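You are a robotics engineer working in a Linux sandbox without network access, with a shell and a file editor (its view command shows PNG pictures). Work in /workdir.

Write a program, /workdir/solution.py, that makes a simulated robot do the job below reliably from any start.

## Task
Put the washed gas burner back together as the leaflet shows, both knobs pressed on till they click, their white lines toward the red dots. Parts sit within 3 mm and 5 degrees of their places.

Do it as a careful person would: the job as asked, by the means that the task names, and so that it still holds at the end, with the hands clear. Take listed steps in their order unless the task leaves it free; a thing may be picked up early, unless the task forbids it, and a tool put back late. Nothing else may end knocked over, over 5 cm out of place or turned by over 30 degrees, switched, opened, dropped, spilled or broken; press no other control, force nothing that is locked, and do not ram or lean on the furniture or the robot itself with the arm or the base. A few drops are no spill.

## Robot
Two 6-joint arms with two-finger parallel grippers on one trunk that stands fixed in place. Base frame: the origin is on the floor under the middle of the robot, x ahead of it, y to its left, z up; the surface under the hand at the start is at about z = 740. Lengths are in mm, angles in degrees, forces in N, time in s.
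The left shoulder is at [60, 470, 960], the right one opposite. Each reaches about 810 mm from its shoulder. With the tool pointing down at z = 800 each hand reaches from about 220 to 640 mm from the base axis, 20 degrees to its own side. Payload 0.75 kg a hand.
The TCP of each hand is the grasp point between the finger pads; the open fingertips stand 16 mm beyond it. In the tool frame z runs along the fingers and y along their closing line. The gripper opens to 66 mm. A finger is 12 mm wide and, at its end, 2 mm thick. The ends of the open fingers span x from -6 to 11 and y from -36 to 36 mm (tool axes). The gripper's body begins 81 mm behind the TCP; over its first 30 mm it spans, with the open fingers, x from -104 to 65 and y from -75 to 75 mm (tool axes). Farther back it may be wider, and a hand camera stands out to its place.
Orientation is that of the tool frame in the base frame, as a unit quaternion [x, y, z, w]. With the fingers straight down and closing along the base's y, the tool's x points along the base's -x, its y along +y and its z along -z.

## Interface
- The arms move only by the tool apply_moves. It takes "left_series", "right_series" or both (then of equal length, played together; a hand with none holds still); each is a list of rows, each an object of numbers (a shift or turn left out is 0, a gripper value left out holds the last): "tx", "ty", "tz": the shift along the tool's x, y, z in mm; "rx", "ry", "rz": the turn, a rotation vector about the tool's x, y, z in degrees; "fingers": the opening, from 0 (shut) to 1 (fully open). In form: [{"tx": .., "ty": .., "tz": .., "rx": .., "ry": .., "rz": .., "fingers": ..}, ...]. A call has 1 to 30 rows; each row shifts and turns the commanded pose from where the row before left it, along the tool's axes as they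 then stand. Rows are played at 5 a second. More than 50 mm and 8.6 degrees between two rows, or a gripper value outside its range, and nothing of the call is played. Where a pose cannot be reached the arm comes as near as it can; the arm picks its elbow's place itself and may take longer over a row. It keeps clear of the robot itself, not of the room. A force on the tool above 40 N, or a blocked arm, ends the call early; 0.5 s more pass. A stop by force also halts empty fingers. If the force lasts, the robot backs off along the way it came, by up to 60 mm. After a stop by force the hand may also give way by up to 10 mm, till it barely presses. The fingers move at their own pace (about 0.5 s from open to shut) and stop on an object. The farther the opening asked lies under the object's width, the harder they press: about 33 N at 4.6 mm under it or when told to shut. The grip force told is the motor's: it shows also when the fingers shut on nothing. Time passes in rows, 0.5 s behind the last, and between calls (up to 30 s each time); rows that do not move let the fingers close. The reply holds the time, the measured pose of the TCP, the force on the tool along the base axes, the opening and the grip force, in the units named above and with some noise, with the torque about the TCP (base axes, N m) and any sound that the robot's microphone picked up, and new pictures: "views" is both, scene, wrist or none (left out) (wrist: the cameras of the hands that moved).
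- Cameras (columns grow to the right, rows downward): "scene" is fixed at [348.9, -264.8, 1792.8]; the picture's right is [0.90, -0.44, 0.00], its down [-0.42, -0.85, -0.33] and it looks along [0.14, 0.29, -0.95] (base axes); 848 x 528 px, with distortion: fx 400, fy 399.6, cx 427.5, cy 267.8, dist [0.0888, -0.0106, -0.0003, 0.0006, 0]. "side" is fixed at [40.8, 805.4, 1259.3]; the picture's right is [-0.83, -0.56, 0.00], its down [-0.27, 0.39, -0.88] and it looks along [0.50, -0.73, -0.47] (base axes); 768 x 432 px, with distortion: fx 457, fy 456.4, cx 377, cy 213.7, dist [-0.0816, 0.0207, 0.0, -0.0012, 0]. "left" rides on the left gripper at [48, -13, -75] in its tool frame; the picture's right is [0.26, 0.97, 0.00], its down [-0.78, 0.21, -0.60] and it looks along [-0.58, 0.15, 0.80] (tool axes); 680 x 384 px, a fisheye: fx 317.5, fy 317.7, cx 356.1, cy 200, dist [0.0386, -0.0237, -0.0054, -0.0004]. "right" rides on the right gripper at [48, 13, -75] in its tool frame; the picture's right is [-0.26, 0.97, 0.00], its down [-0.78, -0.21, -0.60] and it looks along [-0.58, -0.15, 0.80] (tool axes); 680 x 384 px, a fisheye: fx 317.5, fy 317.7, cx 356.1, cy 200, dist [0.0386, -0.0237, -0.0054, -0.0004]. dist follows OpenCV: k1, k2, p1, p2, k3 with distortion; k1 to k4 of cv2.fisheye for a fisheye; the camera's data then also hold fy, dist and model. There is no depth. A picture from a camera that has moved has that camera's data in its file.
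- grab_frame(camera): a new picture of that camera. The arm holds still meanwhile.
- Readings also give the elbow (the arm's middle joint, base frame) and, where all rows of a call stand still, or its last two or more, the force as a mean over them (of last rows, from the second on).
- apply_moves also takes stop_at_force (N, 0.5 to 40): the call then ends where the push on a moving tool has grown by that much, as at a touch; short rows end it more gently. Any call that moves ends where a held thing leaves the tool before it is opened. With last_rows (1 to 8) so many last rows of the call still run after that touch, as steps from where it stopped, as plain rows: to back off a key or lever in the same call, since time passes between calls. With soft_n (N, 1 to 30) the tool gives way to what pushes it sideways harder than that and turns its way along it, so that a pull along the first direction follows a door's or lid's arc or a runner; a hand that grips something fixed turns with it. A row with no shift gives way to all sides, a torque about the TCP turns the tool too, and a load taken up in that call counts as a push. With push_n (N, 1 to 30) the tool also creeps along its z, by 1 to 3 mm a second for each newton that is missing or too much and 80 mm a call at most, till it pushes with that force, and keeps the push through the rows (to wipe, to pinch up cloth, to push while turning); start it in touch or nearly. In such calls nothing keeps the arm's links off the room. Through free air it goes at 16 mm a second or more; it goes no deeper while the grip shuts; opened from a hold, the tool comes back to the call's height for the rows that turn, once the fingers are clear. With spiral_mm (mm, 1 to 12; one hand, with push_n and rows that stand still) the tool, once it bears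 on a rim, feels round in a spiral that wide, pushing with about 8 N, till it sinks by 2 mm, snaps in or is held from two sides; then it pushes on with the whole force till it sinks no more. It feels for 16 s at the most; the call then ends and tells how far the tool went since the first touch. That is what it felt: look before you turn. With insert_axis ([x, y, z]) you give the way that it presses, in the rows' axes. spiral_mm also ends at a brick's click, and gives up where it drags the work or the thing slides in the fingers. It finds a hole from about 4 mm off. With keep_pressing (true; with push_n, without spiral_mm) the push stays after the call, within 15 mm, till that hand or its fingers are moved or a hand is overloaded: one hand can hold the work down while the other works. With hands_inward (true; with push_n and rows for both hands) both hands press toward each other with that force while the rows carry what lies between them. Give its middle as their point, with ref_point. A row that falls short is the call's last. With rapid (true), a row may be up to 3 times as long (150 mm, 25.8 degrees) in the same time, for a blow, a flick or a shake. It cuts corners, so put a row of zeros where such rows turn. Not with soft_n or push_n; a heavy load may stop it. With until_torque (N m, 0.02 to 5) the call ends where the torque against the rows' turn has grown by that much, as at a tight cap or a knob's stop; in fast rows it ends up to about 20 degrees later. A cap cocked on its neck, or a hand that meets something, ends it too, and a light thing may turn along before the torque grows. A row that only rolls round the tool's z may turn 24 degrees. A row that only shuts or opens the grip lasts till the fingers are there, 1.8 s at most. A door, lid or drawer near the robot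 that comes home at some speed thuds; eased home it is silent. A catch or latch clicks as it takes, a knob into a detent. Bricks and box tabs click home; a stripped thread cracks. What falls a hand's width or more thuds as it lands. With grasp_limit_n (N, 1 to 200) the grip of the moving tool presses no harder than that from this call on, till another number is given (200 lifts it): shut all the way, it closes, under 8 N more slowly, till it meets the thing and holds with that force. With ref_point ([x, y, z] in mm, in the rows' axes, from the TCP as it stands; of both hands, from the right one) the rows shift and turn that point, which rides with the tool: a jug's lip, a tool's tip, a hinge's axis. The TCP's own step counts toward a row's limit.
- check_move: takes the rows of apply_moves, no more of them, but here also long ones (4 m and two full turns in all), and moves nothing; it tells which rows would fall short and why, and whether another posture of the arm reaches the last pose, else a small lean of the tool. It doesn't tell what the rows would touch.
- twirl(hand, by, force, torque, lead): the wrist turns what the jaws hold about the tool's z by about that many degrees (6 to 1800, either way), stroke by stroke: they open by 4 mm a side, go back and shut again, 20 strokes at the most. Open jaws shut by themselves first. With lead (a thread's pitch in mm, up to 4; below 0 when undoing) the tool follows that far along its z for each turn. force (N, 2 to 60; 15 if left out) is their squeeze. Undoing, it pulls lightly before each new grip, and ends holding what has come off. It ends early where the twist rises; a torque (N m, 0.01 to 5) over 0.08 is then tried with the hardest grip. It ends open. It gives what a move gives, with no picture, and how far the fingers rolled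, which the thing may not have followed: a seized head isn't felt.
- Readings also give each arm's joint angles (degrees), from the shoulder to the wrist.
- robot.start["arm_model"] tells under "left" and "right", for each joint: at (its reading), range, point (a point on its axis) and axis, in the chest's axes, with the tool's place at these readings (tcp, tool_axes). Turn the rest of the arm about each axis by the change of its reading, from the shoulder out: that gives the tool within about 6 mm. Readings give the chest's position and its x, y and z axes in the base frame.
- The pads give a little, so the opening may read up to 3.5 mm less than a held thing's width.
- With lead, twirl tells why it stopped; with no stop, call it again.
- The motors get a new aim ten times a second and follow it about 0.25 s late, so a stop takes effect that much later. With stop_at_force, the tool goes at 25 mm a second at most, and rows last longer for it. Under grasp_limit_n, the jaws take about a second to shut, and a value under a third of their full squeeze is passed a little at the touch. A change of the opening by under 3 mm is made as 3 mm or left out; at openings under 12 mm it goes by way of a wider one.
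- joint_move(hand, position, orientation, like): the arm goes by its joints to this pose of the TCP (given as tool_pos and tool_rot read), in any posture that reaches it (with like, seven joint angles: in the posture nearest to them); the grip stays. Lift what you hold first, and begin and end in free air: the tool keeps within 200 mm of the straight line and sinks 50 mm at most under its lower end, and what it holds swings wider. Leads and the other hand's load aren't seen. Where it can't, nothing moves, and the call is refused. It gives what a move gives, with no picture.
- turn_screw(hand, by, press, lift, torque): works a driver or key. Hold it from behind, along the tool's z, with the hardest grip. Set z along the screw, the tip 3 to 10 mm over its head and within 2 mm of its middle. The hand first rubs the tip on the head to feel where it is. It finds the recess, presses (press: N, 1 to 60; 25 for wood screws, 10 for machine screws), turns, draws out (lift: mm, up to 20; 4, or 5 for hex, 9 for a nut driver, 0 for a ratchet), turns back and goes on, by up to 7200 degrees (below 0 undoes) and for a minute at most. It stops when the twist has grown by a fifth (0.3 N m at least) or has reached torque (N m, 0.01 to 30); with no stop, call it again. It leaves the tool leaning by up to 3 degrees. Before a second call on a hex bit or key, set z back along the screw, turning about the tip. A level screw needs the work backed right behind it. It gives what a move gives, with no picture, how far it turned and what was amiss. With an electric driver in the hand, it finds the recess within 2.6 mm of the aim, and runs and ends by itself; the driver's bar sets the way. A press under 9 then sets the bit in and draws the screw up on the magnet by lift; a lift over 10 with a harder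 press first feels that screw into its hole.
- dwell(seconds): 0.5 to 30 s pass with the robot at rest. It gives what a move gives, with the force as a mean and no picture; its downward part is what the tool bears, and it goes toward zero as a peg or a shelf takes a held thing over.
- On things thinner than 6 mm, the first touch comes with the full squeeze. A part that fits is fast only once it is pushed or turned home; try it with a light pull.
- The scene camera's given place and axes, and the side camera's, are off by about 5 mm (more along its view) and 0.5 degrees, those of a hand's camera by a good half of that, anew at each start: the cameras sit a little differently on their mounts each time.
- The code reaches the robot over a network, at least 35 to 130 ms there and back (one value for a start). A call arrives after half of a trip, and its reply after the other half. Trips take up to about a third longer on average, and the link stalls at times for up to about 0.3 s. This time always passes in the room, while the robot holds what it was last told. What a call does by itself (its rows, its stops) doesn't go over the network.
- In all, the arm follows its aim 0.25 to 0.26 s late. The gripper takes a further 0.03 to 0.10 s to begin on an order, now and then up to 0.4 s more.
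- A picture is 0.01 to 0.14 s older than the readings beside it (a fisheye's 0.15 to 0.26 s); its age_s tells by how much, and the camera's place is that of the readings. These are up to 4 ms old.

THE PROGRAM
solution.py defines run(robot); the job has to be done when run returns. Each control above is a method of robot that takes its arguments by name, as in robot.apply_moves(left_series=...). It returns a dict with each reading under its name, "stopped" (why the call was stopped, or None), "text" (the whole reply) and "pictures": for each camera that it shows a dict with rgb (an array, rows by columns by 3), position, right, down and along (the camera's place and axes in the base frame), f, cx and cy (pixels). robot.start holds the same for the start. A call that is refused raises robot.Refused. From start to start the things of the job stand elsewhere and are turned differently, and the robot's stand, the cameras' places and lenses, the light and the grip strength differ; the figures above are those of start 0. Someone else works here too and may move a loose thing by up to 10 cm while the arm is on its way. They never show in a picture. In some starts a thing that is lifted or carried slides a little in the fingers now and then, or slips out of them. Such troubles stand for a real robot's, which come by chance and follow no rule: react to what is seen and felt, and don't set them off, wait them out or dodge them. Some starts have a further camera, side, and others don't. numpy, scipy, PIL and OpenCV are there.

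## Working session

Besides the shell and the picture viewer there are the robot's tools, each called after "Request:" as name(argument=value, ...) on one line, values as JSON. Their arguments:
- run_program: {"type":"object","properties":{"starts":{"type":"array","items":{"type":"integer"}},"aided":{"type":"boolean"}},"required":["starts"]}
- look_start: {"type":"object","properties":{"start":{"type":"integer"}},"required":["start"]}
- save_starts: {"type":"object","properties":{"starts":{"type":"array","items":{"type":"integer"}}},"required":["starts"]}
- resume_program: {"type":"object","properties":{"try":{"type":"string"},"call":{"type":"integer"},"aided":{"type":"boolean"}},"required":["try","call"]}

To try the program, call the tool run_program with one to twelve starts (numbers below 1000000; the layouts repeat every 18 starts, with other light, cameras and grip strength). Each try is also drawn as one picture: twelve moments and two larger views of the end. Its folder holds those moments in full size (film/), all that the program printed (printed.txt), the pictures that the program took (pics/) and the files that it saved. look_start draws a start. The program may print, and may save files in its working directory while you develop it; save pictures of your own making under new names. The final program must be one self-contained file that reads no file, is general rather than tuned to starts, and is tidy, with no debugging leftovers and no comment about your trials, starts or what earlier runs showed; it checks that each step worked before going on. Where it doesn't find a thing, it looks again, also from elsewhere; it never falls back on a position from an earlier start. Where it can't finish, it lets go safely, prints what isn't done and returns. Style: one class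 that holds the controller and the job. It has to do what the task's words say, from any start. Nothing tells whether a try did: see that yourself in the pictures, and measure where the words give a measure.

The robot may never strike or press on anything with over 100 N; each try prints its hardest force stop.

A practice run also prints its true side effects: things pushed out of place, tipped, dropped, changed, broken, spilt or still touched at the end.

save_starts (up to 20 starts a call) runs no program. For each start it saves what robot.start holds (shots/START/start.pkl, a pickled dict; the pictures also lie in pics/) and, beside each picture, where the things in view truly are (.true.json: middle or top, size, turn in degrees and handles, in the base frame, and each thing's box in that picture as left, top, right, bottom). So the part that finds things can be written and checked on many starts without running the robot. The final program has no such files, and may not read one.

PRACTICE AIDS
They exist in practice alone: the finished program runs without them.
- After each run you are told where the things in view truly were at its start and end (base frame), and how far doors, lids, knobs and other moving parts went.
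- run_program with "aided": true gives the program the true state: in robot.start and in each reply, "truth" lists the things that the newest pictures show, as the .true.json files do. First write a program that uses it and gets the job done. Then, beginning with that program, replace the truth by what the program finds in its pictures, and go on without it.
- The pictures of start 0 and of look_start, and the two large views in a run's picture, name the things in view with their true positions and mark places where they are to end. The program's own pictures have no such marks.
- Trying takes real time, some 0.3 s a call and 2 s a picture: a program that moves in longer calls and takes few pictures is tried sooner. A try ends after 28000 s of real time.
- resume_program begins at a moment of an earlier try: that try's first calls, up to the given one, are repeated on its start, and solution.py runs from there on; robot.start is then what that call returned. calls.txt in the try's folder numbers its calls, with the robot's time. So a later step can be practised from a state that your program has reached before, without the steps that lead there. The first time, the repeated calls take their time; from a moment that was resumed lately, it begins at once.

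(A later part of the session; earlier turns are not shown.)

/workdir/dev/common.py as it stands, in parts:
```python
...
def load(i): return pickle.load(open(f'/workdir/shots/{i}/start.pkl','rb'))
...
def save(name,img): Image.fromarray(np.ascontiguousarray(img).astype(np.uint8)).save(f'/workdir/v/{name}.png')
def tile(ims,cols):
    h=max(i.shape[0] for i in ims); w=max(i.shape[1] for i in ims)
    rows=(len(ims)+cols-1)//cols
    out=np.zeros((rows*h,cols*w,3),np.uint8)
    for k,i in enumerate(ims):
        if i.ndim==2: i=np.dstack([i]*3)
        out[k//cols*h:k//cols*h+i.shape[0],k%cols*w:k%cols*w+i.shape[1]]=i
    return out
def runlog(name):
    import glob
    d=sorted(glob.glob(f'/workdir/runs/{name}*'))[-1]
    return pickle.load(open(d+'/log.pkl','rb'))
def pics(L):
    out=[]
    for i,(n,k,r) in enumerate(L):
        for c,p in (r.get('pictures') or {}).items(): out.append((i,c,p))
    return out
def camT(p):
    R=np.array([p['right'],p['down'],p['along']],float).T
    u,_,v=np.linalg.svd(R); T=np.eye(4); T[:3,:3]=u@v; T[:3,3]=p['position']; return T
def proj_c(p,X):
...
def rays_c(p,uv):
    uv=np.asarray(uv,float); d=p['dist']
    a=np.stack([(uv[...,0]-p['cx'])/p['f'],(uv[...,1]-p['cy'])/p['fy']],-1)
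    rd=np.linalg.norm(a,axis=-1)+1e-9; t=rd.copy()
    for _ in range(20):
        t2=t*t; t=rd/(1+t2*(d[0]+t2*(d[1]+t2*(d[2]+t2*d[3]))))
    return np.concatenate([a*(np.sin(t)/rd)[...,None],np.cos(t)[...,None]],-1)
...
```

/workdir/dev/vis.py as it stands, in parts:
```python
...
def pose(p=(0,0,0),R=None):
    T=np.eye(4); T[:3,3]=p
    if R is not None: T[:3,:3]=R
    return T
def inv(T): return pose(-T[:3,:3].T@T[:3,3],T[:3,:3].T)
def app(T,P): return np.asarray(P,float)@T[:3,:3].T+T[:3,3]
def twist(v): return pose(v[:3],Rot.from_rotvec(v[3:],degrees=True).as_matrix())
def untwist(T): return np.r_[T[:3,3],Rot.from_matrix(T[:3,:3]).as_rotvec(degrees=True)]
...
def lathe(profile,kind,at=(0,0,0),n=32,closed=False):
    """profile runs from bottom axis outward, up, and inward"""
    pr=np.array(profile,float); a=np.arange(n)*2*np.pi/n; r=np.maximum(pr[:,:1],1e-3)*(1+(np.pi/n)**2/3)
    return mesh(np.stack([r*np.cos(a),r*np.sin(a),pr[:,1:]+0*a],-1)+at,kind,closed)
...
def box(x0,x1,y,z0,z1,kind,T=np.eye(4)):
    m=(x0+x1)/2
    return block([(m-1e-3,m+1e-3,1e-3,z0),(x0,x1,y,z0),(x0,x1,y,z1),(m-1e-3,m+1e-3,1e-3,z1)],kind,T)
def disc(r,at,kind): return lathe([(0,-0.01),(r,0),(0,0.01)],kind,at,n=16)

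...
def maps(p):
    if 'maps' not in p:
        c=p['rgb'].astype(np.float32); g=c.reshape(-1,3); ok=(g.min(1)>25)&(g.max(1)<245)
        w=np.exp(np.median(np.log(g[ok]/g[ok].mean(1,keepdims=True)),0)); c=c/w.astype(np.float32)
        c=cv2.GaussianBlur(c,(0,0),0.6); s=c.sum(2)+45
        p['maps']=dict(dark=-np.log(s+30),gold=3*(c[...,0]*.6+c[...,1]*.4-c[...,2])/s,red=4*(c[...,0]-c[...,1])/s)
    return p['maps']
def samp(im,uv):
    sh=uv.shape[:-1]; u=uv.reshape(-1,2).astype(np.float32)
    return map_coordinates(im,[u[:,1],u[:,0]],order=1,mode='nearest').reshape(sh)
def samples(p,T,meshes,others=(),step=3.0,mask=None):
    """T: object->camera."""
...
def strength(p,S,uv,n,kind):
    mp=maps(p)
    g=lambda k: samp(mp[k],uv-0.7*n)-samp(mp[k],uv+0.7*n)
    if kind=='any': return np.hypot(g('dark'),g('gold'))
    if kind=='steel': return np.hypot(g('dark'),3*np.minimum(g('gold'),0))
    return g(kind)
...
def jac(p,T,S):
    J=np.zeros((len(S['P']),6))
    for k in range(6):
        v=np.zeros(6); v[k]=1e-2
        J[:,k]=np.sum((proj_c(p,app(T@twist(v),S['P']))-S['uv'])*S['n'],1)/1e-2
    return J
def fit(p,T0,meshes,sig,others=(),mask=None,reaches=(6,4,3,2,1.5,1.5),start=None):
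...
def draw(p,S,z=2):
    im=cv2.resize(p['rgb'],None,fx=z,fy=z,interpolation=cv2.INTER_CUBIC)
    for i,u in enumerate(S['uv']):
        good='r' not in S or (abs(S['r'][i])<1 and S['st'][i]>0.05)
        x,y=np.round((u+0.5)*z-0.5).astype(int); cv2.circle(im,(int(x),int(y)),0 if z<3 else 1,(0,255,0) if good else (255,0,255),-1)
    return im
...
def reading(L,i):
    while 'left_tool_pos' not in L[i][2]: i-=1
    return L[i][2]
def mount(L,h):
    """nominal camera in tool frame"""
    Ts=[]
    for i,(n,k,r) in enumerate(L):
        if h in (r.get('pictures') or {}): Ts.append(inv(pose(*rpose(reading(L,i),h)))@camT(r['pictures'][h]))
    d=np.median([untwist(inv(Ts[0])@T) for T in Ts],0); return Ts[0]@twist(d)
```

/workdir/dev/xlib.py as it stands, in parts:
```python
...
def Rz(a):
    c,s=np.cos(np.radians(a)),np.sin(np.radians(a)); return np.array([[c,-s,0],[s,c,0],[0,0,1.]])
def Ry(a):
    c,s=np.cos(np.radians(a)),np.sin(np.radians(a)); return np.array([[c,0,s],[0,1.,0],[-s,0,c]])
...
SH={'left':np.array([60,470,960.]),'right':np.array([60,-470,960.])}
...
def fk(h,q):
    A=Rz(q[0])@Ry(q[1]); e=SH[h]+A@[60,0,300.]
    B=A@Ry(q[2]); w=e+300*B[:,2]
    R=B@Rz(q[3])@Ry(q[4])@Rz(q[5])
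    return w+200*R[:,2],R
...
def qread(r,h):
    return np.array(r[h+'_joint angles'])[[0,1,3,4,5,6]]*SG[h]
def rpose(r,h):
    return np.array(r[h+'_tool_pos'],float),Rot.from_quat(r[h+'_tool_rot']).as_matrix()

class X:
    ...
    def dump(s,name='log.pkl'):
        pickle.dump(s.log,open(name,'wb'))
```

View /workdir/v/a.png

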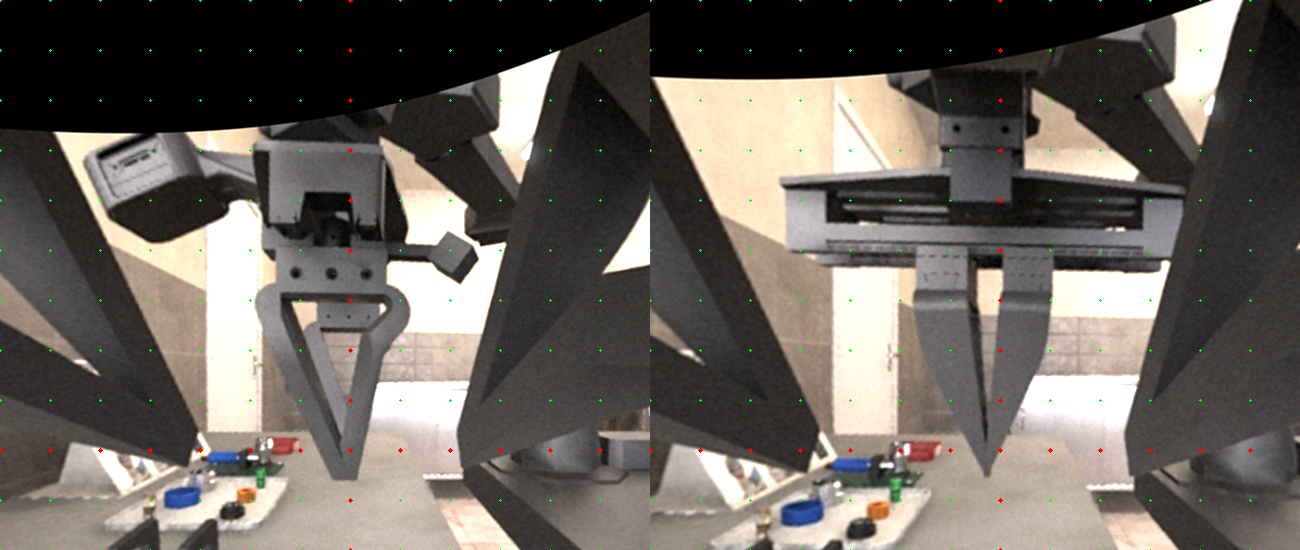

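View /workdir/v/b.png

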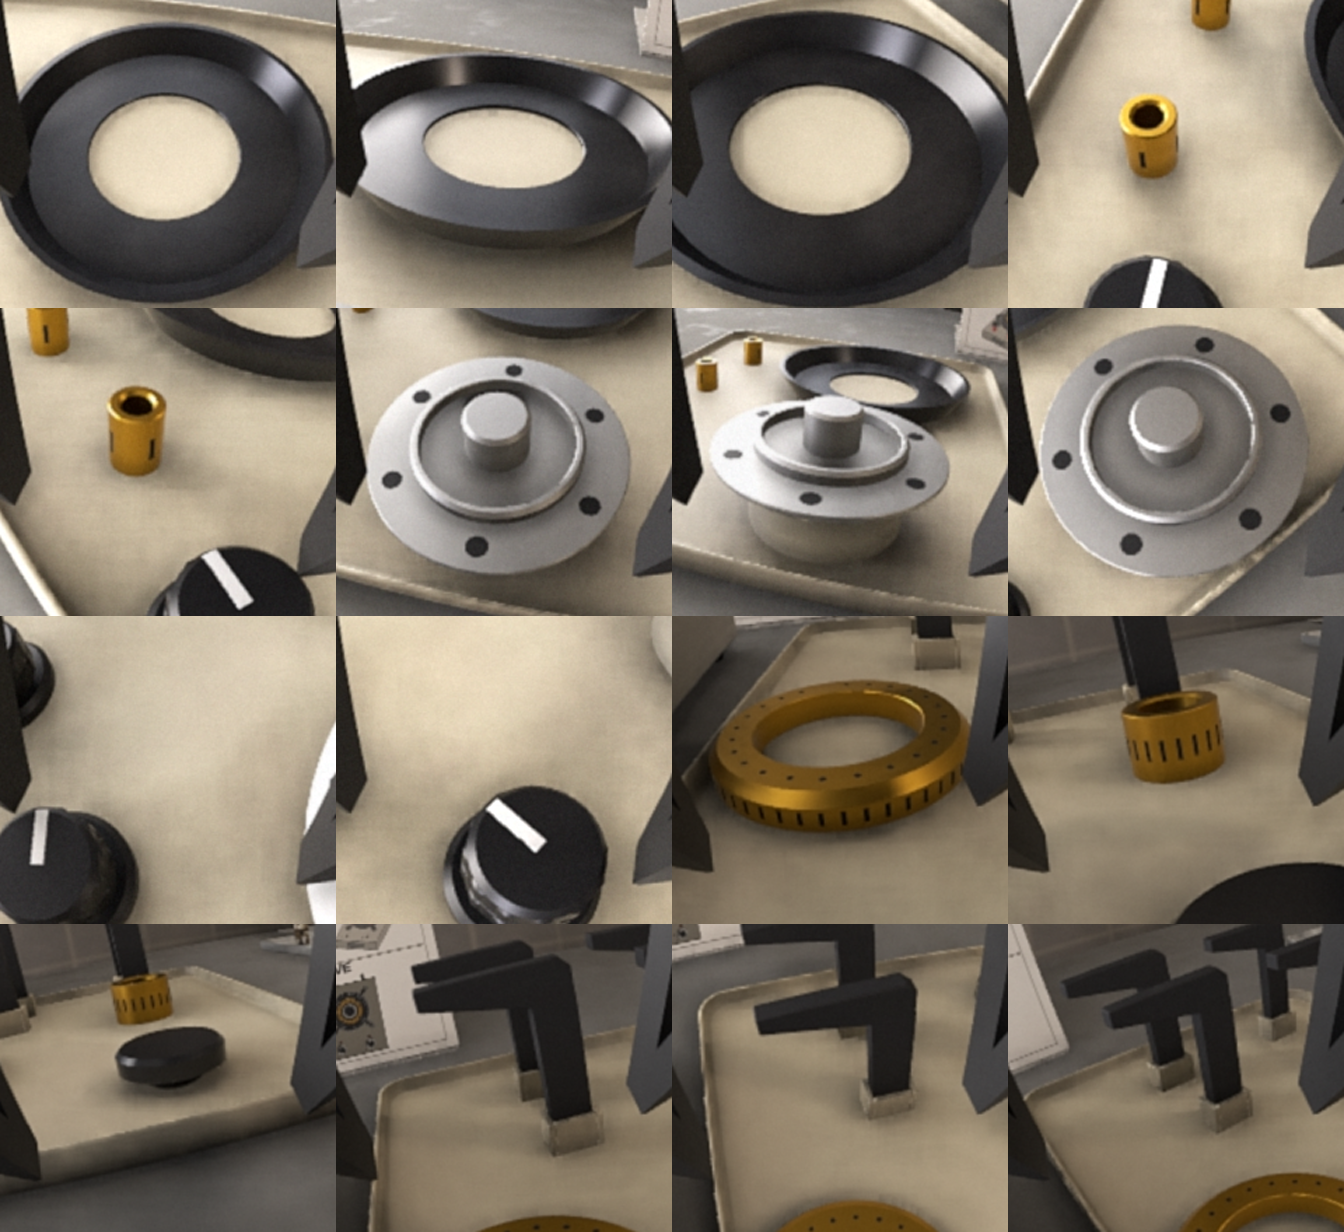

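```bash
cd /workdir/dev; cat >> vis.py <<'EOF'
FING=[(-2,14,-1.0,3,17),(-9,17,-1,7,0),(-23,26,0,24,-39),(-27,35,1,27,-48),(-33,37,2,28,-60),(-33,30,3,28,-82)]
def finger_meshes(op):
    out=[]
    for s in (1,-1):
        rings=np.array([[[x0,y0,z],[x1,y0,z],[x1,y1,z],[x0,y1,z]] for x0,x1,y0,y1,z in FING],float)
        rings[...,1]=s*(rings[...,1]+op/2); out.append(rings)
    return out
def finger_mask(p,M,op,grow=6):
    m=np.zeros(p['rgb'].shape[:2],np.uint8); Mi=inv(M)
    for rings in finger_meshes(op):
        for a,b in zip(rings[:-1],rings[1:]):
            t=np.linspace(0,1,6)
            for t0,t1 in zip(t[:-1],t[1:]):
                q=np.array([a+(b-a)*t0,a+(b-a)*t1]); w=np.linspace(0,1,5)
                for w0,w1 in zip(w[:-1],w[1:]):
                    c=np.concatenate([q[:,[0,3]]+(q[:,[1,2]]-q[:,[0,3]])*ww for ww in (w0,w1)]).reshape(-1,3)
                    uv=proj_c(p,app(Mi,c)); cv2.fillConvexPoly(m,cv2.convexHull(np.round(uv).astype(np.int32)),1)
    return cv2.dilate(m,np.ones((2*grow+1,)*2,np.uint8)).astype(np.float32)
def coarse(p,T,meshes,mask,span=40,rolls=(-6,-4,-2,0,2,4,6)):
    best=(-1e9,None); g=np.arange(-span,span+1,2.0); sh=np.stack(np.meshgrid(g,g),-1).reshape(-1,2)
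    for roll in rolls:
        T1=twist([0,0,0,0,0,roll])@T
        S=samples(p,T1,meshes,step=5,mask=None)
        tot=np.zeros(len(sh))
        for kind in set(S['kind']):
            k=S['kind']==kind; uv=S['uv'][k][None]+sh[:,None]; n=S['n'][k][None]
            tot+=(np.clip(strength(p,S,uv,3*n,kind),-0.4,0.4)*(1-samp(mask,uv))).sum(1)*(3 if kind=='red' else 1)
        j=tot.argmax()
        if tot[j]>best[0]:
            c=S['uv'].mean(0); a,b=rays_c(p,c),rays_c(p,c+sh[j])
            best=(tot[j],pose(R=Rot.from_rotvec(np.cross(a,b)).as_matrix())@T1)
    return best[1]
def bundle(views,make,par,free,sig=(20,20,20,5,5,5),rounds=4,psig=3.0):
    """views: dict(p,T,mask)"""
    for it in range(rounds):
        ms=make(par); dm={k:make({**par,k:par[k]+0.02}) for k in free}
        A=np.eye(len(free))/psig**2; b=np.zeros(len(free)); rs=[]
        for v in views:
            p=v['p']; T,q,S,H=fit(p,v.get('T0',v['T']),ms,v.get('sig',sig),mask=v['mask'],reaches=(4,3,2) if it<rounds-2 else (2,1.5),start=v['T'],others=v.get('others',()))
            v.update(T=T,q=q,S=S,H=H)
            if q<0.4: continue
            J=jac(p,T,S); K=np.zeros((len(J),len(free)))
            uv0=proj_c(p,app(T,S['P']))
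            for c,k in enumerate(free):
                P=np.array([dm[k][m]['V'][a]*(1-t)+dm[k][m]['V'][bb]*t for m,(a,bb),t in zip(S['M'],S['ab'],S['t'])])
                K[:,c]=np.sum((proj_c(p,app(T,P))-uv0)*S['n'],1)/0.02
            J=np.stack([np.sum((proj_c(p,app(T@twist(e*1e-2),S['P']))-uv0)*S['n'],1)/1e-2 for e in np.eye(6)],1)
            w=S['w']; Hh=J.T@(J*w[:,None])+np.diag(1/np.array(v.get('sig',sig),float)**2); C=J.T@(K*w[:,None])
            A+=K.T@(K*w[:,None])-C.T@np.linalg.solve(Hh,C); b+=K.T@(w*S['r']); rs.append(np.sqrt(np.sum(w*S['r']**2)/w.sum()))
        d=np.linalg.solve(A,b)*1.3
        for k,x in zip(free,d): par[k]+=x
        print(it,len(rs),'rms %.2f'%np.mean(rs),'q %.2f'%np.mean([v['q'] for v in views]),' '.join('%s=%.2f'%(k,par[k]) for k in free))
    return par
EOF
cat > fitbase.py <<'EOF'
from common import *
from vis import *
np.set_printoptions(precision=2,suppress=True,linewidth=170)
par=dict(sr=100,sl=13.5,sw=7.5,sh=16,rx=-112,ry=55,rr=4,px=-140,pr=3,ph=16,dr=2,dd=28,ny=15,nr=4.5,nh=40,nb=26,ch=0.8)
def make(q):
    ms=[box(q['sr']-q['sl'],q['sr']+q['sl'],q['sw'],0,q['sh'],'dark',pose(R=Rz(a))) for a in (45,135,225,315)]
    for s in (1,-1):
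        ms.append(disc(q['rr'],(q['rx'],s*q['ry'],0.1),'red'))
        ms.append(lathe([(0,0),(q['pr'],0),(q['pr'],q['ph']-q['ch']),(q['pr']-q['ch'],q['ph']),(0,q['ph'])],'gold',(q['px'],s*q['ry'],0),n=16))
        ms.append(lathe([(0,q['nb']),(q['nr'],q['nb']),(q['nr'],q['nh']-q['ch']),(q['nr']-q['ch'],q['nh']),(0,q['nh'])],'gold',(0,s*q['ny'],0),n=16))
        for a in (90,135): ms.append(disc(q['dr'],np.array([q['px'],s*q['ry'],0.1])+Rz(a)@[q['dd'],0,0],'dark'))
    ms.append(lathe([(0,0),(36,0),(36,18),(32,q['nb']-1),(0,q['nb']-1)],None))
    return ms
def views_of(name):
    L=runlog(name); t=[t for t in L[0][2]['truth'] if t['name']=='boiling ring'][0]
    R=Rz(t['yaw']+90); B=pose(np.array([*t['centre'][:2],802])+R@[19,0,0],R); V=[]
    for i,c,p in pics(L):
        if c not in('left','right') or i==0: continue
        r=reading(L,i); M=mount(L,c); mask=finger_mask(p,M,r[c+'_opening'])
        V.append(dict(p=p,i=i,h=c,r=r,M=M,B=B,mask=mask,Tn=inv(camT(p))@B,run=name))
    return V
if __name__=='__main__':
    V=views_of('003_start3')+views_of('003_start13'); ms=make(par)
    for v in V:
        v['T']=coarse(v['p'],v['Tn'],ms,v['mask'],span=30,rolls=(-4,-2,0,2,4))
        v['T'],v['q'],v['S'],_=fit(v['p'],v['T'],ms,(10,10,10,2,2,2),mask=v['mask'],reaches=(8,6,4,3))
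    print(np.array([v['q'] for v in V]))
    W=[v for v in V if v['r'][v['h']+'_opening']>60][::2]
    bundle(W,make,par,[k for k in par if k not in('sr',)],rounds=6)
    ims=[]
    for v in W[0:30:8]:
        im=draw(v['p'],v['S'],1); e=cv2.Canny((v['mask']*255).astype(np.uint8),50,100); im[e>0]=(0,128,255); ims.append(im)
    save('a',tile(ims,2))
    ms=make(par)
    for v in V:
        v['T'],v['q'],v['S'],v['H']=fit(v['p'],v['T'],ms,(10,10,10,3,3,3),mask=v['mask'],reaches=(6,4,3,2,1.5))
    pickle.dump((par,[{k:v[k] for k in v if k not in('p','mask','r')}|{'r':{k:x for k,x in v['r'].items() if k!='pictures'}} for v in V]),open('base.pkl','wb'))
EOF
time python3 fitbase.py
```

```text
[0.65 0.64 0.48 0.63 0.64 0.59 0.5  0.6  0.58 0.6  0.66 0.53 0.56 0.54 0.57 0.39 0.67 0.58 0.64 0.58 0.49 0.36 0.43 0.34 0.43 0.41 0.41 0.36 0.45 0.43 0.3  0.39 0.39
 0.38 0.39 0.46 0.53 0.61 0.5  0.39 0.63 0.63 0.61 0.54 0.58 0.54 0.58 0.47 0.57 0.55 0.66 0.66 0.64 0.54 0.67 0.53 0.66 0.75 0.57 0.73 0.59 0.63 0.44 0.44 0.47 0.46
 0.43 0.41 0.48 0.43 0.43 0.43 0.42 0.42 0.41 0.4  0.5  0.52 0.49 0.4  0.54 0.58 0.51 0.53 0.46 0.55 0.51 0.51 0.63 0.58 0.55 0.54 0.39 0.39 0.51 0.52 0.47 0.54 0.53
 0.55 0.39 0.53 0.44 0.42 0.47 0.43 0.46 0.43 0.45 0.44 0.42 0.41 0.41 0.44 0.45 0.43 0.44 0.5  0.49 0.39 0.56 0.56 0.67 0.63 0.56 0.56 0.57 0.53 0.6  0.6  0.53 0.61
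 0.66 0.58 0.67 0.56 0.61 0.65 0.62 0.69 0.75 0.6  0.56 0.55 0.54 0.55 0.53 0.51 0.52 0.51 0.56 0.53 0.51 0.56 0.57 0.53 0.53 0.62 0.64 0.55]
0 68 rms 0.30 q 0.53 sl=13.45 sw=7.50 sh=16.05 rx=-111.92 ry=55.25 rr=3.87 px=-140.12 pr=2.82 ph=15.75 dr=1.87 dd=28.19 ny=15.07 nr=4.22 nh=40.00 nb=25.59 ch=0.62
1 68 rms 0.30 q 0.55 sl=13.41 sw=7.49 sh=16.09 rx=-111.88 ry=55.45 rr=3.79 px=-140.25 pr=2.69 ph=15.27 dr=1.75 dd=28.32 ny=15.15 nr=4.07 nh=39.57 nb=25.32 ch=0.17
2 69 rms 0.29 q 0.58 sl=13.40 sw=7.49 sh=16.12 rx=-111.85 ry=55.62 rr=3.72 px=-140.35 pr=2.58 ph=15.06 dr=1.65 dd=28.44 ny=15.18 nr=3.98 nh=39.50 nb=25.04 ch=0.10
3 69 rms 0.29 q 0.59 sl=13.38 sw=7.49 sh=16.14 rx=-111.84 ry=55.74 rr=3.67 px=-140.46 pr=2.51 ph=15.02 dr=1.59 dd=28.53 ny=15.21 nr=3.93 nh=39.60 nb=24.79 ch=0.32
4 69 rms 0.23 q 0.60 sl=13.38 sw=7.50 sh=16.13 rx=-111.86 ry=55.81 rr=3.64 px=-140.51 pr=2.49 ph=14.95 dr=1.58 dd=28.56 ny=15.23 nr=3.90 nh=39.67 nb=24.64 ch=0.47
5 68 rms 0.23 q 0.60 sl=13.37 sw=7.50 sh=16.13 rx=-111.89 ry=55.88 rr=3.62 px=-140.57 pr=2.47 ph=14.37 dr=1.57 dd=28.59 ny=15.24 nr=3.88 nh=39.52 nb=24.54 ch=0.17
real	0m43.504s
user	0m42.771s
sys	0m0.900s
```

View /workdir/v/a.png

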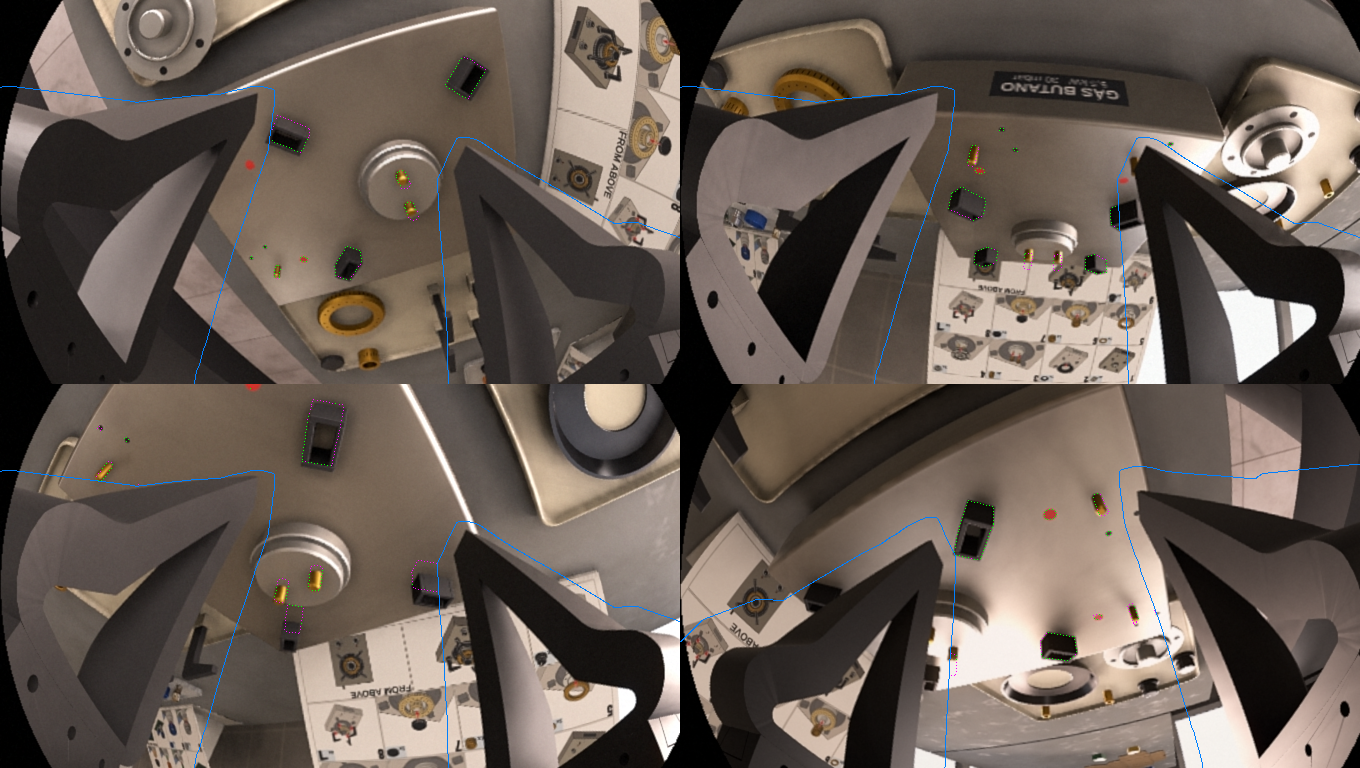

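```bash
cd /workdir/dev; python3 - <<'EOF'
import re
s=open('vis.py').read()
s=s.replace("""p['maps']=dict(dark=-np.log(s+30),gold=3*(c[...,0]*.6+c[...,1]*.4-c[...,2])/s,red=4*(c[...,0]-c[...,1])/s)""",
"""gold=3*(c[...,0]*.6+c[...,1]*.4-c[...,2])/s
        p['maps']=dict(dark=-np.log(s+30)-1.0*np.minimum(gold,0.35),gold=gold,red=4*(c[...,0]-c[...,1])/s)""")
s+='''
def marks(p,T0,meshes,mask,sig,spans=(14,7)):
    T=T0; W=np.diag(1/np.array(sig,float)**2)
    for span in spans:
        S=samples(p,T,meshes,step=2,mask=mask); g=np.arange(-span,span+1,1.0); sh=np.stack(np.meshgrid(g,g),-1).reshape(-1,2)
        P=[];U=[];w=[]
        for m in set(S['M']):
            k=S['M']==m
            if k.sum()<8 or np.linalg.norm(S['n'][k].mean(0))>0.35: continue
            sc=np.clip(strength(p,S,S['uv'][k][None]+sh[:,None],1.5*S['n'][k][None],meshes[m]['kind']),-.3,.3).mean(1)
            j=sc.argmax()
            if sc[j]<0.08: continue
            c=S['P'][k].mean(0); P.append(c); U.append(proj_c(p,app(T,c))+sh[j])
        if len(P)<2: return T
        P=np.array(P);U=np.array(U)
        for scale in (10,8,6,4,3,2,2):
            u=proj_c(p,app(T,P)); r=(U-u); J=np.stack([(proj_c(p,app(T@twist(e*1e-2),P))-u).ravel()/1e-2 for e in np.eye(6)],1)
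            w=np.repeat(1/(1+(np.linalg.norm(r,axis=1)/scale)**2),2)
            T=T@twist(np.linalg.solve(J.T@(J*w[:,None])+W,J.T@(w*r.ravel())-W@untwist(inv(T0)@T)))
    return T
'''
open('vis.py','w').write(s)
s=open('fitbase.py').read()
s=s.replace("ry=55,rr=4,px=-140,pr=3,ph=16,dr=2,dd=28,ny=15,nr=4.5,nh=40,nb=26,ch=0.8","ry=56,rr=3.7,px=-140.5,pr=2.6,ph=15,dr=1.6,dd=28.5,ny=15.5,nr=4.2,nh=33,nb=21,ch=0.6").replace(",802])",",809])").replace("(36,18)","(36,14)")
s=s.replace("""        v['T'],v['q'],v['S'],_=fit(v['p'],v['T'],ms,(10,10,10,2,2,2),mask=v['mask'],reaches=(8,6,4,3))""","""        v['T']=marks(v['p'],v['T'],ms,v['mask'],(15,15,15,4,4,4))
        v['T'],v['q'],v['S'],_=fit(v['p'],v['T'],ms,(10,10,10,2,2,2),mask=v['mask'],reaches=(4,3))""").replace("    print(np.array([v['q'] for v in V]))\n","").replace("not in('sr',)","not in('sr','ch')")
s=s.replace("""        v['T'],v['q'],v['S'],v['H']=fit(""","""        v['T']=marks(v['p'],v['T'],ms,v['mask'],(15,15,15,4,4,4))
        v['T'],v['q'],v['S'],v['H']=fit(""").replace("reaches=(6,4,3,2,1.5))\n","reaches=(3,2,1.5,1.5))\n    print(np.array([v['q'] for v in V]))\n")
open('fitbase.py','w').write(s)
EOF
time python3 fitbase.py
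```

```text
0 72 rms 0.29 q 0.69 sl=13.47 sw=7.53 sh=16.26 rx=-112.01 ry=56.02 rr=3.68 px=-140.50 pr=2.54 ph=14.42 dr=1.56 dd=28.58 ny=15.50 nr=4.06 nh=32.93 nb=21.07
1 72 rms 0.29 q 0.71 sl=13.45 sw=7.56 sh=16.47 rx=-112.02 ry=56.04 rr=3.66 px=-140.51 pr=2.50 ph=14.10 dr=1.55 dd=28.63 ny=15.51 nr=3.94 nh=32.69 nb=21.15
2 72 rms 0.29 q 0.73 sl=13.45 sw=7.60 sh=16.60 rx=-112.05 ry=56.06 rr=3.65 px=-140.55 pr=2.48 ph=13.90 dr=1.55 dd=28.68 ny=15.51 nr=3.83 nh=32.17 nb=21.17
3 72 rms 0.29 q 0.76 sl=13.46 sw=7.64 sh=16.70 rx=-112.07 ry=56.08 rr=3.64 px=-140.58 pr=2.45 ph=13.81 dr=1.55 dd=28.70 ny=15.50 nr=3.71 nh=32.00 nb=21.15
4 72 rms 0.23 q 0.76 sl=13.46 sw=7.66 sh=16.76 rx=-112.08 ry=56.08 rr=3.63 px=-140.59 pr=2.43 ph=13.81 dr=1.55 dd=28.71 ny=15.49 nr=3.63 nh=31.96 nb=21.12
5 72 rms 0.23 q 0.77 sl=13.46 sw=7.69 sh=16.80 rx=-112.09 ry=56.08 rr=3.62 px=-140.59 pr=2.42 ph=13.82 dr=1.55 dd=28.71 ny=15.46 nr=3.54 nh=31.92 nb=21.06
[0.81 0.76 0.58 0.79 0.83 0.8  0.45 0.67 0.85 0.78 0.84 0.68 0.84 0.81 0.86 0.91 0.86 0.83 0.82 0.87 0.86 0.8  0.71 0.66 0.77 0.73 0.7  0.69 0.71 0.72 0.71 0.74 0.72
 0.7  0.71 0.72 0.98 0.73 0.69 0.69 0.85 0.82 0.83 0.87 0.87 0.76 0.85 0.82 0.85 0.81 0.88 0.91 0.84 0.77 0.77 0.78 0.83 0.89 0.87 0.82 0.87 0.86 0.85 0.84 0.8  0.79
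 0.81 0.85 0.87 0.88 0.86 0.88 0.83 0.89 0.89 0.9  0.93 0.9  0.93 0.89 0.73 0.77 0.59 0.76 0.79 0.84 0.54 0.63 0.65 0.74 0.74 0.68 0.61 0.65 0.7  0.71 0.79 0.73 0.74
 0.69 0.81 0.59 0.64 0.61 0.59 0.58 0.7  0.72 0.75 0.72 0.65 0.68 0.65 0.69 0.69 0.54 0.4  0.48 0.42 0.69 0.79 0.8  0.85 0.98 0.85 0.85 0.84 0.8  0.88 0.92 0.85 0.9
 0.9  0.9  0.78 0.84 0.9  0.9  0.83 0.97 0.91 0.83 0.79 0.82 0.87 0.85 0.72 0.78 0.81 0.8  0.72 0.73 0.75 0.77 0.79 0.78 0.85 0.76 0.76 0.76]
real	0m47.592s
user	0m47.045s
sys	0m0.724s
```

```bash
cd /workdir/dev; cat > errmodel.py <<'EOF'
from common import *
from vis import *
from xlib import *
from scipy.optimize import least_squares
np.set_printoptions(precision=2,suppress=True,linewidth=190)
par,V=pickle.load(open('base.pkl','rb'))
def chain(h,q):
    A0=Rz(q[0]);A=A0@Ry(q[1]); e=SH[h]+A@[60,0,300.]; B=A@Ry(q[2]); w=e+300*B[:,2]; C=B@Rz(q[3]); D=C@Ry(q[4])
    return [SH[h],SH[h],e,w,w,w],[A0[:,2],A[:,1],B[:,1],B[:,2],C[:,1],D[:,2]],w+200*D[:,2]
def grav(h,q):
    pts,ax,t=chain(h,q); S,_,e,w=pts[:4]
    masses=[((S+e)/2,0.8,1),((e+w)/2,0.75,2),(w+(t-w)*0.35,0.9,5)]
    return np.array([sum(np.cross(c-pts[j],[0,0,-m*9.81e-3])@ax[j] for c,m,last in masses if j<=last) for j in range(6)])
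for run in ('003_start3','003_start13'):
  for h in ('left','right'):
    W=[v for v in V if v['run']==run and v['h']==h and v['q']>0.68]
    for v in W:
        v['C']=v['B']@inv(v['T']); v['tool']=pose(*rpose(v['r'],h)); v['qr']=qread(v['r'],h); v['g']=grav(h,v['qr'])
    E=np.array([np.r_[(v['C']@inv(v['M']))[:3,3]-v['tool'][:3,3],Rot.from_matrix((v['C']@inv(v['M']))[:3,:3]@v['tool'][:3,:3].T).as_rotvec(degrees=True)] for v in W])
    print(run,h,len(W),'mean',E.mean(0),'sd',E.std(0))
    def model(x,v,mode):
        dq=x[:6]+(x[6:12]*v['g'] if mode>0 else 0)
        T=pose(*fk(h,v['qr']+dq))@inv(pose(*fk(h,v['qr'])))@v['tool']
        return twist(np.r_[x[15:18],0,0,0])@T@twist(np.r_[x[12:15],x[18:21]])
    for mode in (0,1):
        def res(x):
            out=[]
            for v in W:
                T=model(x,v,mode); Tm=v['C']@inv(v['M'])
                out+=list((Tm[:3,3]-T[:3,3])/0.7)+list(Rot.from_matrix(Tm[:3,:3]@T[:3,:3].T).as_rotvec(degrees=True)/0.25)
            return np.r_[out,x[:6]/3,x[6:12]/2,x[12:15]/3,x[15:18]/2,x[18:21]/0.3]
        s=least_squares(res,np.zeros(21),loss='soft_l1'); r=s.fun[:-21].reshape(-1,6)*[.7,.7,.7,.25,.25,.25]
        print('  ',mode,'off',s.x[:6],'sag',s.x[6:12],'mount',s.x[12:15],'base',s.x[15:18],s.x[18:],'rms',r.std(0))
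    if run=='003_start13' and h=='right': print(np.c_[[v['i'] for v in W],E,r])
EOF
python3 errmodel.py
```

```text
003_start3 left 36 mean [ 3.25 -2.65 -0.79  2.11 -2.28 -0.4 ] sd [2.31 1.74 3.19 0.92 0.65 0.7 ]
   0 off [-0.77  0.5  -0.4   3.53  0.36 -1.26] sag [-0.  0. -0. -0. -0. -0.] mount [-4.63  0.89 -0.23] base [-2.6  -2.27  0.11] [ 0.16 -0.3  -0.01] rms [1.08 0.65 2.66 0.77 0.42 0.22]
   1 off [-0.78  1.2  -1.24  3.52  0.21 -1.27] sag [ 0.   -0.06  0.22 -0.65 -0.86 -0.  ] mount [-4.8   0.83 -1.42] base [-2.83 -1.57  0.7 ] [ 0.14 -0.26 -0.01] rms [1.05 0.68 2.66 0.77 0.42 0.22]
003_start3 right 40 mean [-3.3   3.2   0.75  3.33 -0.89  1.33] sd [2.85 1.74 1.61 0.62 0.91 0.46]
   0 off [-0.55  0.37 -0.47  2.2  -2.47 -2.65] sag [-0.  0.  0. -0. -0. -0.] mount [0.93 0.22 0.12] base [-8.45 -4.74 -0.03] [-0.1  -0.59 -0.03] rms [1.15 0.75 1.15 0.4  0.5  0.13]
   1 off [-0.7   0.47  0.9   2.26 -2.41 -2.82] sag [ 0.   -0.01 -0.36  0.27 -1.55 -0.  ] mount [ 0.99 -0.08 -0.97] base [-9.34 -3.64 -0.48] [-0.1  -0.58 -0.03] rms [1.06 0.7  1.3  0.36 0.48 0.13]
003_start13 left 22 mean [ 1.05 10.2   0.49  1.55  1.32  0.02] sd [0.82 1.47 1.32 0.75 0.41 0.44]
   0 off [ 0.17  0.25 -0.08 -0.74  2.09  0.49] sag [ 0.  0. -0.  0.  0.  0.] mount [ 0.35  0.76 -4.25] base [ 5.73  4.16 -0.79] [-0.65 -0.19  0.01] rms [0.72 0.55 0.87 0.28 0.29 0.24]
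   1 off [ 0.22  0.61  0.95 -0.74  2.08  0.55] sag [ 0.   -0.03 -0.29  0.15 -0.54 -0.  ] mount [ 0.24  0.88 -4.46] base [ 5.07  4.09 -0.24] [-0.65 -0.21  0.01] rms [0.68 0.58 0.85 0.29 0.28 0.24]
003_start13 right 40 mean [-0.96 -5.28 -0.06  0.09  0.65  1.15] sd [1.35 1.33 1.32 0.38 0.31 0.23]
   0 off [ 0.    0.19  0.27  0.35  0.14 -1.16] sag [-0. -0. -0. -0.  0.  0.] mount [2.79 1.28 0.47] base [ 3.35 -3.29  4.  ] [-0.46 -0.28 -0.  ] rms [1.26 0.72 1.03 0.33 0.23 0.22]
   1 off [-0.1  -0.12  2.64  0.44  0.41 -1.29] sag [ 0.    0.05 -0.73  0.79 -0.7   0.  ] mount [ 3.07  0.65 -0.11] base [ 2.2  -2.68  2.74] [-0.39 -0.27 -0.  ] rms [1.07 0.68 1.14 0.31 0.24 0.21]
[[113.    -0.93  -0.79   1.39  -0.62   0.17   1.01   0.34   0.7    1.4   -0.53   0.04  -0.1 ]
 [115.    -1.73  -2.32   2.3   -0.34   0.21   1.11  -0.48  -0.66   0.94  -0.49   0.19   0.03]
 [117.    -3.31  -5.04   1.94  -0.23   0.46   0.98  -1.34  -1.5    1.23  -0.27   0.18  -0.06]
 [119.    -3.27  -3.44   2.3   -0.32   0.46   1.15  -1.3    0.28   1.46  -0.48   0.05   0.06]
 [121.    -3.3   -4.78   1.12  -0.74   0.43   0.76  -1.39   1.44   2.81  -0.06  -0.15  -0.09]
 [123.    -2.72  -5.22   0.    -0.5    0.33   0.85  -0.79   0.52   0.95  -0.15  -0.03  -0.06]
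 [125.    -2.49  -5.98   1.99  -0.12   0.86   1.14  -0.34  -0.64   1.48  -0.27   0.16   0.09]
 [127.    -3.66  -6.87   0.33  -0.3    0.55   1.1   -1.73  -0.78   1.17  -0.26   0.25   0.11]
 [129.    -0.35  -6.36   0.7    0.8    1.1    1.09   1.02  -0.57   0.05   0.59   0.01   0.  ]
 [131.    -1.63  -5.53   0.67   0.16   0.74   1.02  -0.35   1.01   0.42  -0.07  -0.18  -0.06]
 [133.    -0.77  -6.11  -1.19   0.44   0.86   0.94   0.21   0.43  -0.9    0.47  -0.14  -0.09]
 [135.    -1.11  -6.4   -1.89   0.52   0.85   1.14   0.01   0.07  -1.89   0.31   0.03   0.02]
 [137.    -2.14  -7.41   1.38  -0.36   0.85   1.09  -1.41  -0.81   1.03  -0.25  -0.04   0.07]
 [139.    -0.74  -6.49  -0.27   0.64   0.94   1.    -0.4   -0.07  -1.18   0.25  -0.13  -0.13]
 [141.    -1.18  -7.41   1.7   -0.1    0.74   1.25   0.22  -1.     2.59  -0.48   0.     0.02]
 [143.    -1.34  -6.34  -1.19   0.25   0.9    1.2   -0.82   0.34  -0.91   0.07   0.1    0.03]
 [145.    -1.12  -7.49  -0.37  -0.14   1.15   1.3   -1.27  -1.04  -0.6   -0.12   0.39   0.21]
 [147.    -0.63  -6.68   1.18   0.24   0.54   1.12  -1.37  -0.23   1.13  -0.09  -0.36  -0.13]
 [149.    -0.6   -6.21   0.88  -0.22   0.61   1.07  -1.36   0.35   1.09  -0.29  -0.33  -0.1 ]
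 [151.     1.71  -5.43   2.66  -0.26   1.04   1.07   0.3    0.71   2.19  -0.33  -0.42  -0.05]
 [153.     1.82  -6.57   1.09  -0.12   1.36   1.06   0.07  -0.52   0.34  -0.    -0.05   0.02]
 [155.     1.7   -6.02   0.81  -0.08   0.9    1.51   0.56   0.08   1.75  -0.3    0.15   0.17]
 [158.    -0.97  -5.26  -1.32   0.42   0.45   1.09   0.24  -0.41  -0.86   0.28  -0.03  -0.01]
 [161.    -0.73  -5.06  -1.26   0.5    0.51   1.02   0.51  -0.17  -0.77   0.36   0.02  -0.09]
 [165.    -1.2   -4.93  -0.37   0.32   0.46   1.05   0.02  -0.08   0.13   0.17  -0.04  -0.06]
 [169.    -0.87  -4.86  -1.03   0.35   0.45   1.09   0.42   0.05  -0.5    0.21  -0.06  -0.02]
 [173.     0.08  -4.95  -0.58   0.14   0.62   1.29   1.5    0.11   0.01   0.01   0.08   0.2 ]
 [177.    -1.09  -5.1   -1.49   0.48   0.47   1.07   0.25  -0.12  -0.91   0.35  -0.05  -0.03]
 [181.    -1.18  -5.15  -1.08   0.54   0.42   1.03   0.05  -0.28  -0.57   0.4   -0.07  -0.08]
 [185.    -0.94  -4.72  -1.38   0.44   0.43   1.03   0.35   0.23  -0.86   0.31  -0.08  -0.07]
 [189.    -0.    -4.75  -0.48   0.13   0.73   1.42   1.42   0.32   0.11   0.     0.18   0.33]
 [193.     0.08  -5.01  -0.51   0.11   0.7    1.44   1.51   0.06   0.06  -0.02   0.14   0.35]
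 [197.    -0.04  -4.95  -0.86   0.13   0.82   1.42   1.34   0.04  -0.37  -0.01   0.28   0.32]
 [201.    -1.25  -4.89  -1.39   0.48   0.42   1.05   0.07   0.06  -0.9    0.34  -0.1   -0.05]
 [205.    -1.24  -5.03  -1.61   0.41   0.42   1.04   0.08  -0.06  -1.06   0.28  -0.09  -0.06]
 [208.    -1.13  -5.06  -1.69   0.48   0.44   1.05   0.2   -0.09  -1.13   0.35  -0.08  -0.05]
 [210.    -2.2   -5.12  -0.62   0.37  -0.14   0.91  -0.87  -0.15  -0.06   0.25  -0.66  -0.19]
 [212.     1.57  -3.23  -1.17  -0.24   1.12   1.92   2.89   1.73  -0.63  -0.37   0.6    0.83]
 [214.     1.63  -3.28  -1.18  -0.29   1.19   1.89   2.95   1.69  -0.64  -0.43   0.67   0.8 ]
 [216.    -1.12  -5.11  -1.8    0.39   0.43   1.03   0.21  -0.14  -1.25   0.26  -0.09  -0.06]]
```

```bash
cd /workdir/dev; cat >> errmodel.py <<'EOF'
print('-----')
for run,h in (('003_start3','left'),('003_start3','right')):
    L=runlog(run)
    W=[v for v in V if v['run']==run and v['h']==h and v['q']>0.68][:21]
    for v in W:
        prev=[r for n,k,r in L[:v['i']] if n=='apply_moves'][-2]; v['mv']=v['qr']-qread(prev,h)
    def jac6(q):
        T=pose(*fk(h,q)); return np.stack([untwist(inv(T)@pose(*fk(h,q+e*0.01)))/0.01 for e in np.eye(6)],1)
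    def model(x,v):
        dq=x[:6]+x[6:12]*np.tanh(v['g']/0.03)+x[21:27]*np.tanh(v['mv']/0.5)+x[27:33]*v['g']
        T=pose(*fk(h,v['qr']+dq))@inv(pose(*fk(h,v['qr'])))@v['tool']
        return twist(np.r_[x[15:18],0,0,0])@T@twist(np.r_[x[12:15],x[18:21]])
    def res(x):
        out=[]
        for v in W:
            out+=list(untwist(inv(model(x,v))@v['C']@inv(v['M']))/[.7,.7,.7,.25,.25,.25])
        return np.r_[out,x[:6]/3,x[6:12]/1,x[12:15]/3,x[15:18]/2,x[18:21]/0.3,x[21:27]/1,x[27:33]/1]
    s=least_squares(res,np.zeros(33),loss='soft_l1'); r=s.fun[:-33].reshape(-1,6)*[.7,.7,.7,.25,.25,.25]; x=s.x
    print('off',x[:6],'\nsign',x[6:12],'\nhyst',x[21:27],'\nsag',x[27:33],'\nmount',x[12:15],x[18:21],'base',x[15:18],'rms',r.std(0))
    print(np.c_[r,[v['g'][1:5] for v in W],np.array([v['mv'] for v in W]).round(0)])
EOF
python3 errmodel.py | sed -n '/-----/,$p'
```

```text
-----
off [-0.91  0.67 -1.11  3.6   0.35 -1.41] 
sign [ 0.    0.07 -0.12 -0.07 -0.03 -0.  ] 
hyst [ 0.    0.02  0.05 -0.03  0.01 -0.  ] 
sag [ 0.   -0.01  0.21  0.06  0.15  0.  ] 
mount [-4.65  0.41 -1.28] [ 0.15 -0.23 -0.01] base [-1.81 -1.53  0.39] rms [0.46 0.65 0.75 0.22 0.23 0.1 ]
[[  0.22  -0.53   0.27  -0.25  -0.16  -0.15   8.75   3.79  -0.02   0.04  -4.    35.   -50.     1.    21.    90.  ]
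 [ -1.06  -0.14  -0.67   0.13   0.42  -0.1    8.33   3.67   0.14  -0.02   9.    -5.    19.   -16.    -9.    10.  ]
 [  0.14   0.1    1.55  -0.1   -0.27  -0.03   8.18   3.68  -0.     0.     1.   -16.    32.     2.   -21.    -2.  ]
 [ -0.35  -0.99   1.12  -0.75  -0.22   0.11   8.2    3.71   0.1    0.03   5.     0.     1.   -10.    -4.     1.  ]
 [  0.54   0.04   1.64  -0.07  -0.39  -0.02   8.33   3.73   0.11  -0.01   3.     2.    -9.    -0.    12.    -3.  ]
 [  0.38   0.36  -0.93   0.2    0.09   0.16   7.04   3.69  -0.03   0.05  -3.   -16.    20.     4.    -8.    -5.  ]
 [ -0.1   -0.38  -1.11  -0.     0.23   0.11   7.42   3.74   0.04   0.05   4.     4.    -6.    -7.     2.     5.  ]
 [ -0.35  -0.58  -0.17   0.13   0.27   0.08   6.21   3.47   0.01   0.18  -6.   -10.    28.     2.   -29.   -19.  ]
 [ -1.03   0.79  -0.15   0.04   0.16  -0.14   9.06   3.68  -0.08  -0.07  -0.    35.   -61.     9.    50.    -1.  ]
 [ -0.35   0.24  -0.36   0.21   0.5    0.19   7.15   3.52   0.06   0.13   5.   -25.    48.   -15.   -42.     9.  ]
 [  0.31   0.84  -1.01   0.16  -0.03  -0.     8.78   3.67  -0.01  -0.06 -11.    20.   -52.     9.    49.   -60.  ]
 [  0.15  -0.3   -0.85  -0.04   0.16  -0.03   9.19   3.68  -0.07  -0.05  -7.     8.    -8.     6.    -0.   -20.  ]
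 [ -0.4   -0.07   0.05   0.06   0.01  -0.04   8.99   3.76   0.01   0.01   8.    -6.    15.    -7.   -15.     2.  ]
 [  0.19  -0.08  -0.05   0.02  -0.12   0.06   7.79   3.6   -0.19   0.05 -20.   -15.    33.    23.   -23.   -29.  ]
 [  0.58   0.43   0.31   0.1    0.     0.06   6.81   3.6   -0.08   0.19  12.   -12.    16.   -11.   -16.    15.  ]
 [  0.31  -0.99  -0.02  -0.21   0.02   0.1    7.74   3.69  -0.18   0.11 -14.    10.   -16.    11.    12.   -24.  ]
 [  0.47  -0.39   0.01  -0.08  -0.01  -0.01   9.22   3.77   0.03   0.02  17.    21.   -41.   -24.    30.    20.  ]
 [  0.01   0.26  -0.17  -0.02  -0.11  -0.06   9.2    3.75   0.05  -0.     4.     0.     0.    -2.     2.     3.  ]
 [ -0.45  -0.4    0.55  -0.32   0.03  -0.12   9.52   3.82   0.1    0.09   6.     5.   -10.    -4.    -4.   -19.  ]
 [ -0.36   1.45   0.24   0.2   -0.38  -0.08   7.72   3.73  -0.     0.17   0.     0.     6.     0.    -9.     0.  ]
 [  0.27   1.39   0.57   0.12  -0.26  -0.05   7.88   3.73  -0.     0.16   0.     0.    -1.    -0.     0.     0.  ]]
off [-0.19  0.28 -0.01  2.15 -2.32 -2.26] 
sign [ 0.    0.03 -0.   -0.06 -0.01  0.  ] 
hyst [ 0.03  0.03  0.03 -0.01  0.05  0.04] 
sag [ 0.    0.01 -0.14  0.37  0.51  0.  ] 
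mount [ 0.68  1.56 -1.87] [ 0.1  -0.47 -0.02] base [-5.69 -6.65 -1.15] rms [0.51 0.59 1.38 0.32 0.24 0.11]
[[  0.15  -0.08  -0.15  -0.01  -0.07   0.05   9.13   3.8    0.05   0.05  23.    41.   -48.    -4.    12.    78.  ]
 [ -0.35   0.45  -0.22   0.06  -0.06   0.02   9.27   3.72   0.21  -0.03  12.     4.    -6.   -15.     9.     7.  ]
 [ -0.24   0.35   0.09   0.23  -0.05   0.01   7.93   3.59   0.2    0.07   0.   -20.    39.    -4.   -31.    -6.  ]
 [ -0.11  -0.22  -0.36  -0.05  -0.1    0.07   8.68   3.74   0.1    0.03 -12.     9.   -21.    14.    18.   -25.  ]
 [  0.06  -0.14   0.18   0.28   0.01   0.06   8.01   3.68  -0.01   0.05  -3.    -9.    14.    11.    -7.   -12.  ]
 [  0.97   0.59  -2.57   0.11   0.46   0.11   6.67   3.47   0.1    0.13   8.   -13.    27.   -15.   -22.    -4.  ]
 [  0.28   0.06  -0.74  -0.     0.29   0.09   7.32   3.6   -0.01   0.04 -14.     6.   -15.    15.    19.   -35.  ]
 [  0.01  -0.1   -0.7   -0.09  -0.03   0.12   6.02   3.37  -0.04   0.22   0.   -12.    26.     6.   -32.    -9.  ]
 [ -0.38   0.33   0.18   0.    -0.13  -0.05   7.59   3.64  -0.06   0.04  -4.    14.   -31.    -1.    34.   -17.  ]
 [  0.24  -0.14   0.7    0.03  -0.1    0.13   7.98   3.68  -0.02  -0.07   0.     4.   -19.    -4.    25.    -1.  ]
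 [ -0.66  -0.26   0.98  -0.23  -0.47  -0.18   8.08   3.65  -0.08   0.02  -2.     2.    11.     6.   -21.    -8.  ]
 [ -0.07   0.29  -0.24   0.01   0.13   0.05   6.51   3.58   0.05   0.09   9.   -18.    24.   -15.   -13.     8.  ]
 [ -0.27  -1.54   1.18  -0.84  -0.24  -0.12   7.17   3.54  -0.05   0.06 -11.     8.    -7.    12.     2.   -24.  ]
 [  0.51  -0.48   1.12  -0.26  -0.1   -0.14   7.94   3.65  -0.11  -0.06  -7.     8.   -21.     4.    24.    -9.  ]
 [  0.92  -0.18  -4.54  -0.03   0.71  -0.11   6.86   3.33  -0.22   0.   -13.    -9.    29.    19.   -29.   -31.  ]
 [  0.22  -1.02   1.94  -0.53  -0.21  -0.13   6.73   3.46  -0.13   0.07  11.    -3.    -0.   -12.    -1.    17.  ]
 [  0.35  -0.45  -1.2   -0.11   0.05  -0.1    6.17   3.57  -0.01   0.16   8.    -7.     5.   -15.    -5.    16.  ]
 [  0.57   1.29   0.46   0.32  -0.08   0.24   6.72   3.66   0.12   0.02   8.     5.   -15.   -14.    23.     3.  ]
 [ -0.29   0.28  -0.77   0.01   0.1   -0.08   7.92   3.64  -0.19  -0.03 -20.    14.   -16.    31.     7.   -34.  ]
 [ -0.83  -0.06  -0.06   0.18   0.2   -0.09   8.1    3.67  -0.09   0.03   8.     2.    -0.    -9.    -7.     9.  ]
 [ -1.02   0.86   1.37   0.89  -0.02   0.05   7.75   3.62  -0.1    0.06  -2.    -4.     9.     1.    -8.    -4.  ]]
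```

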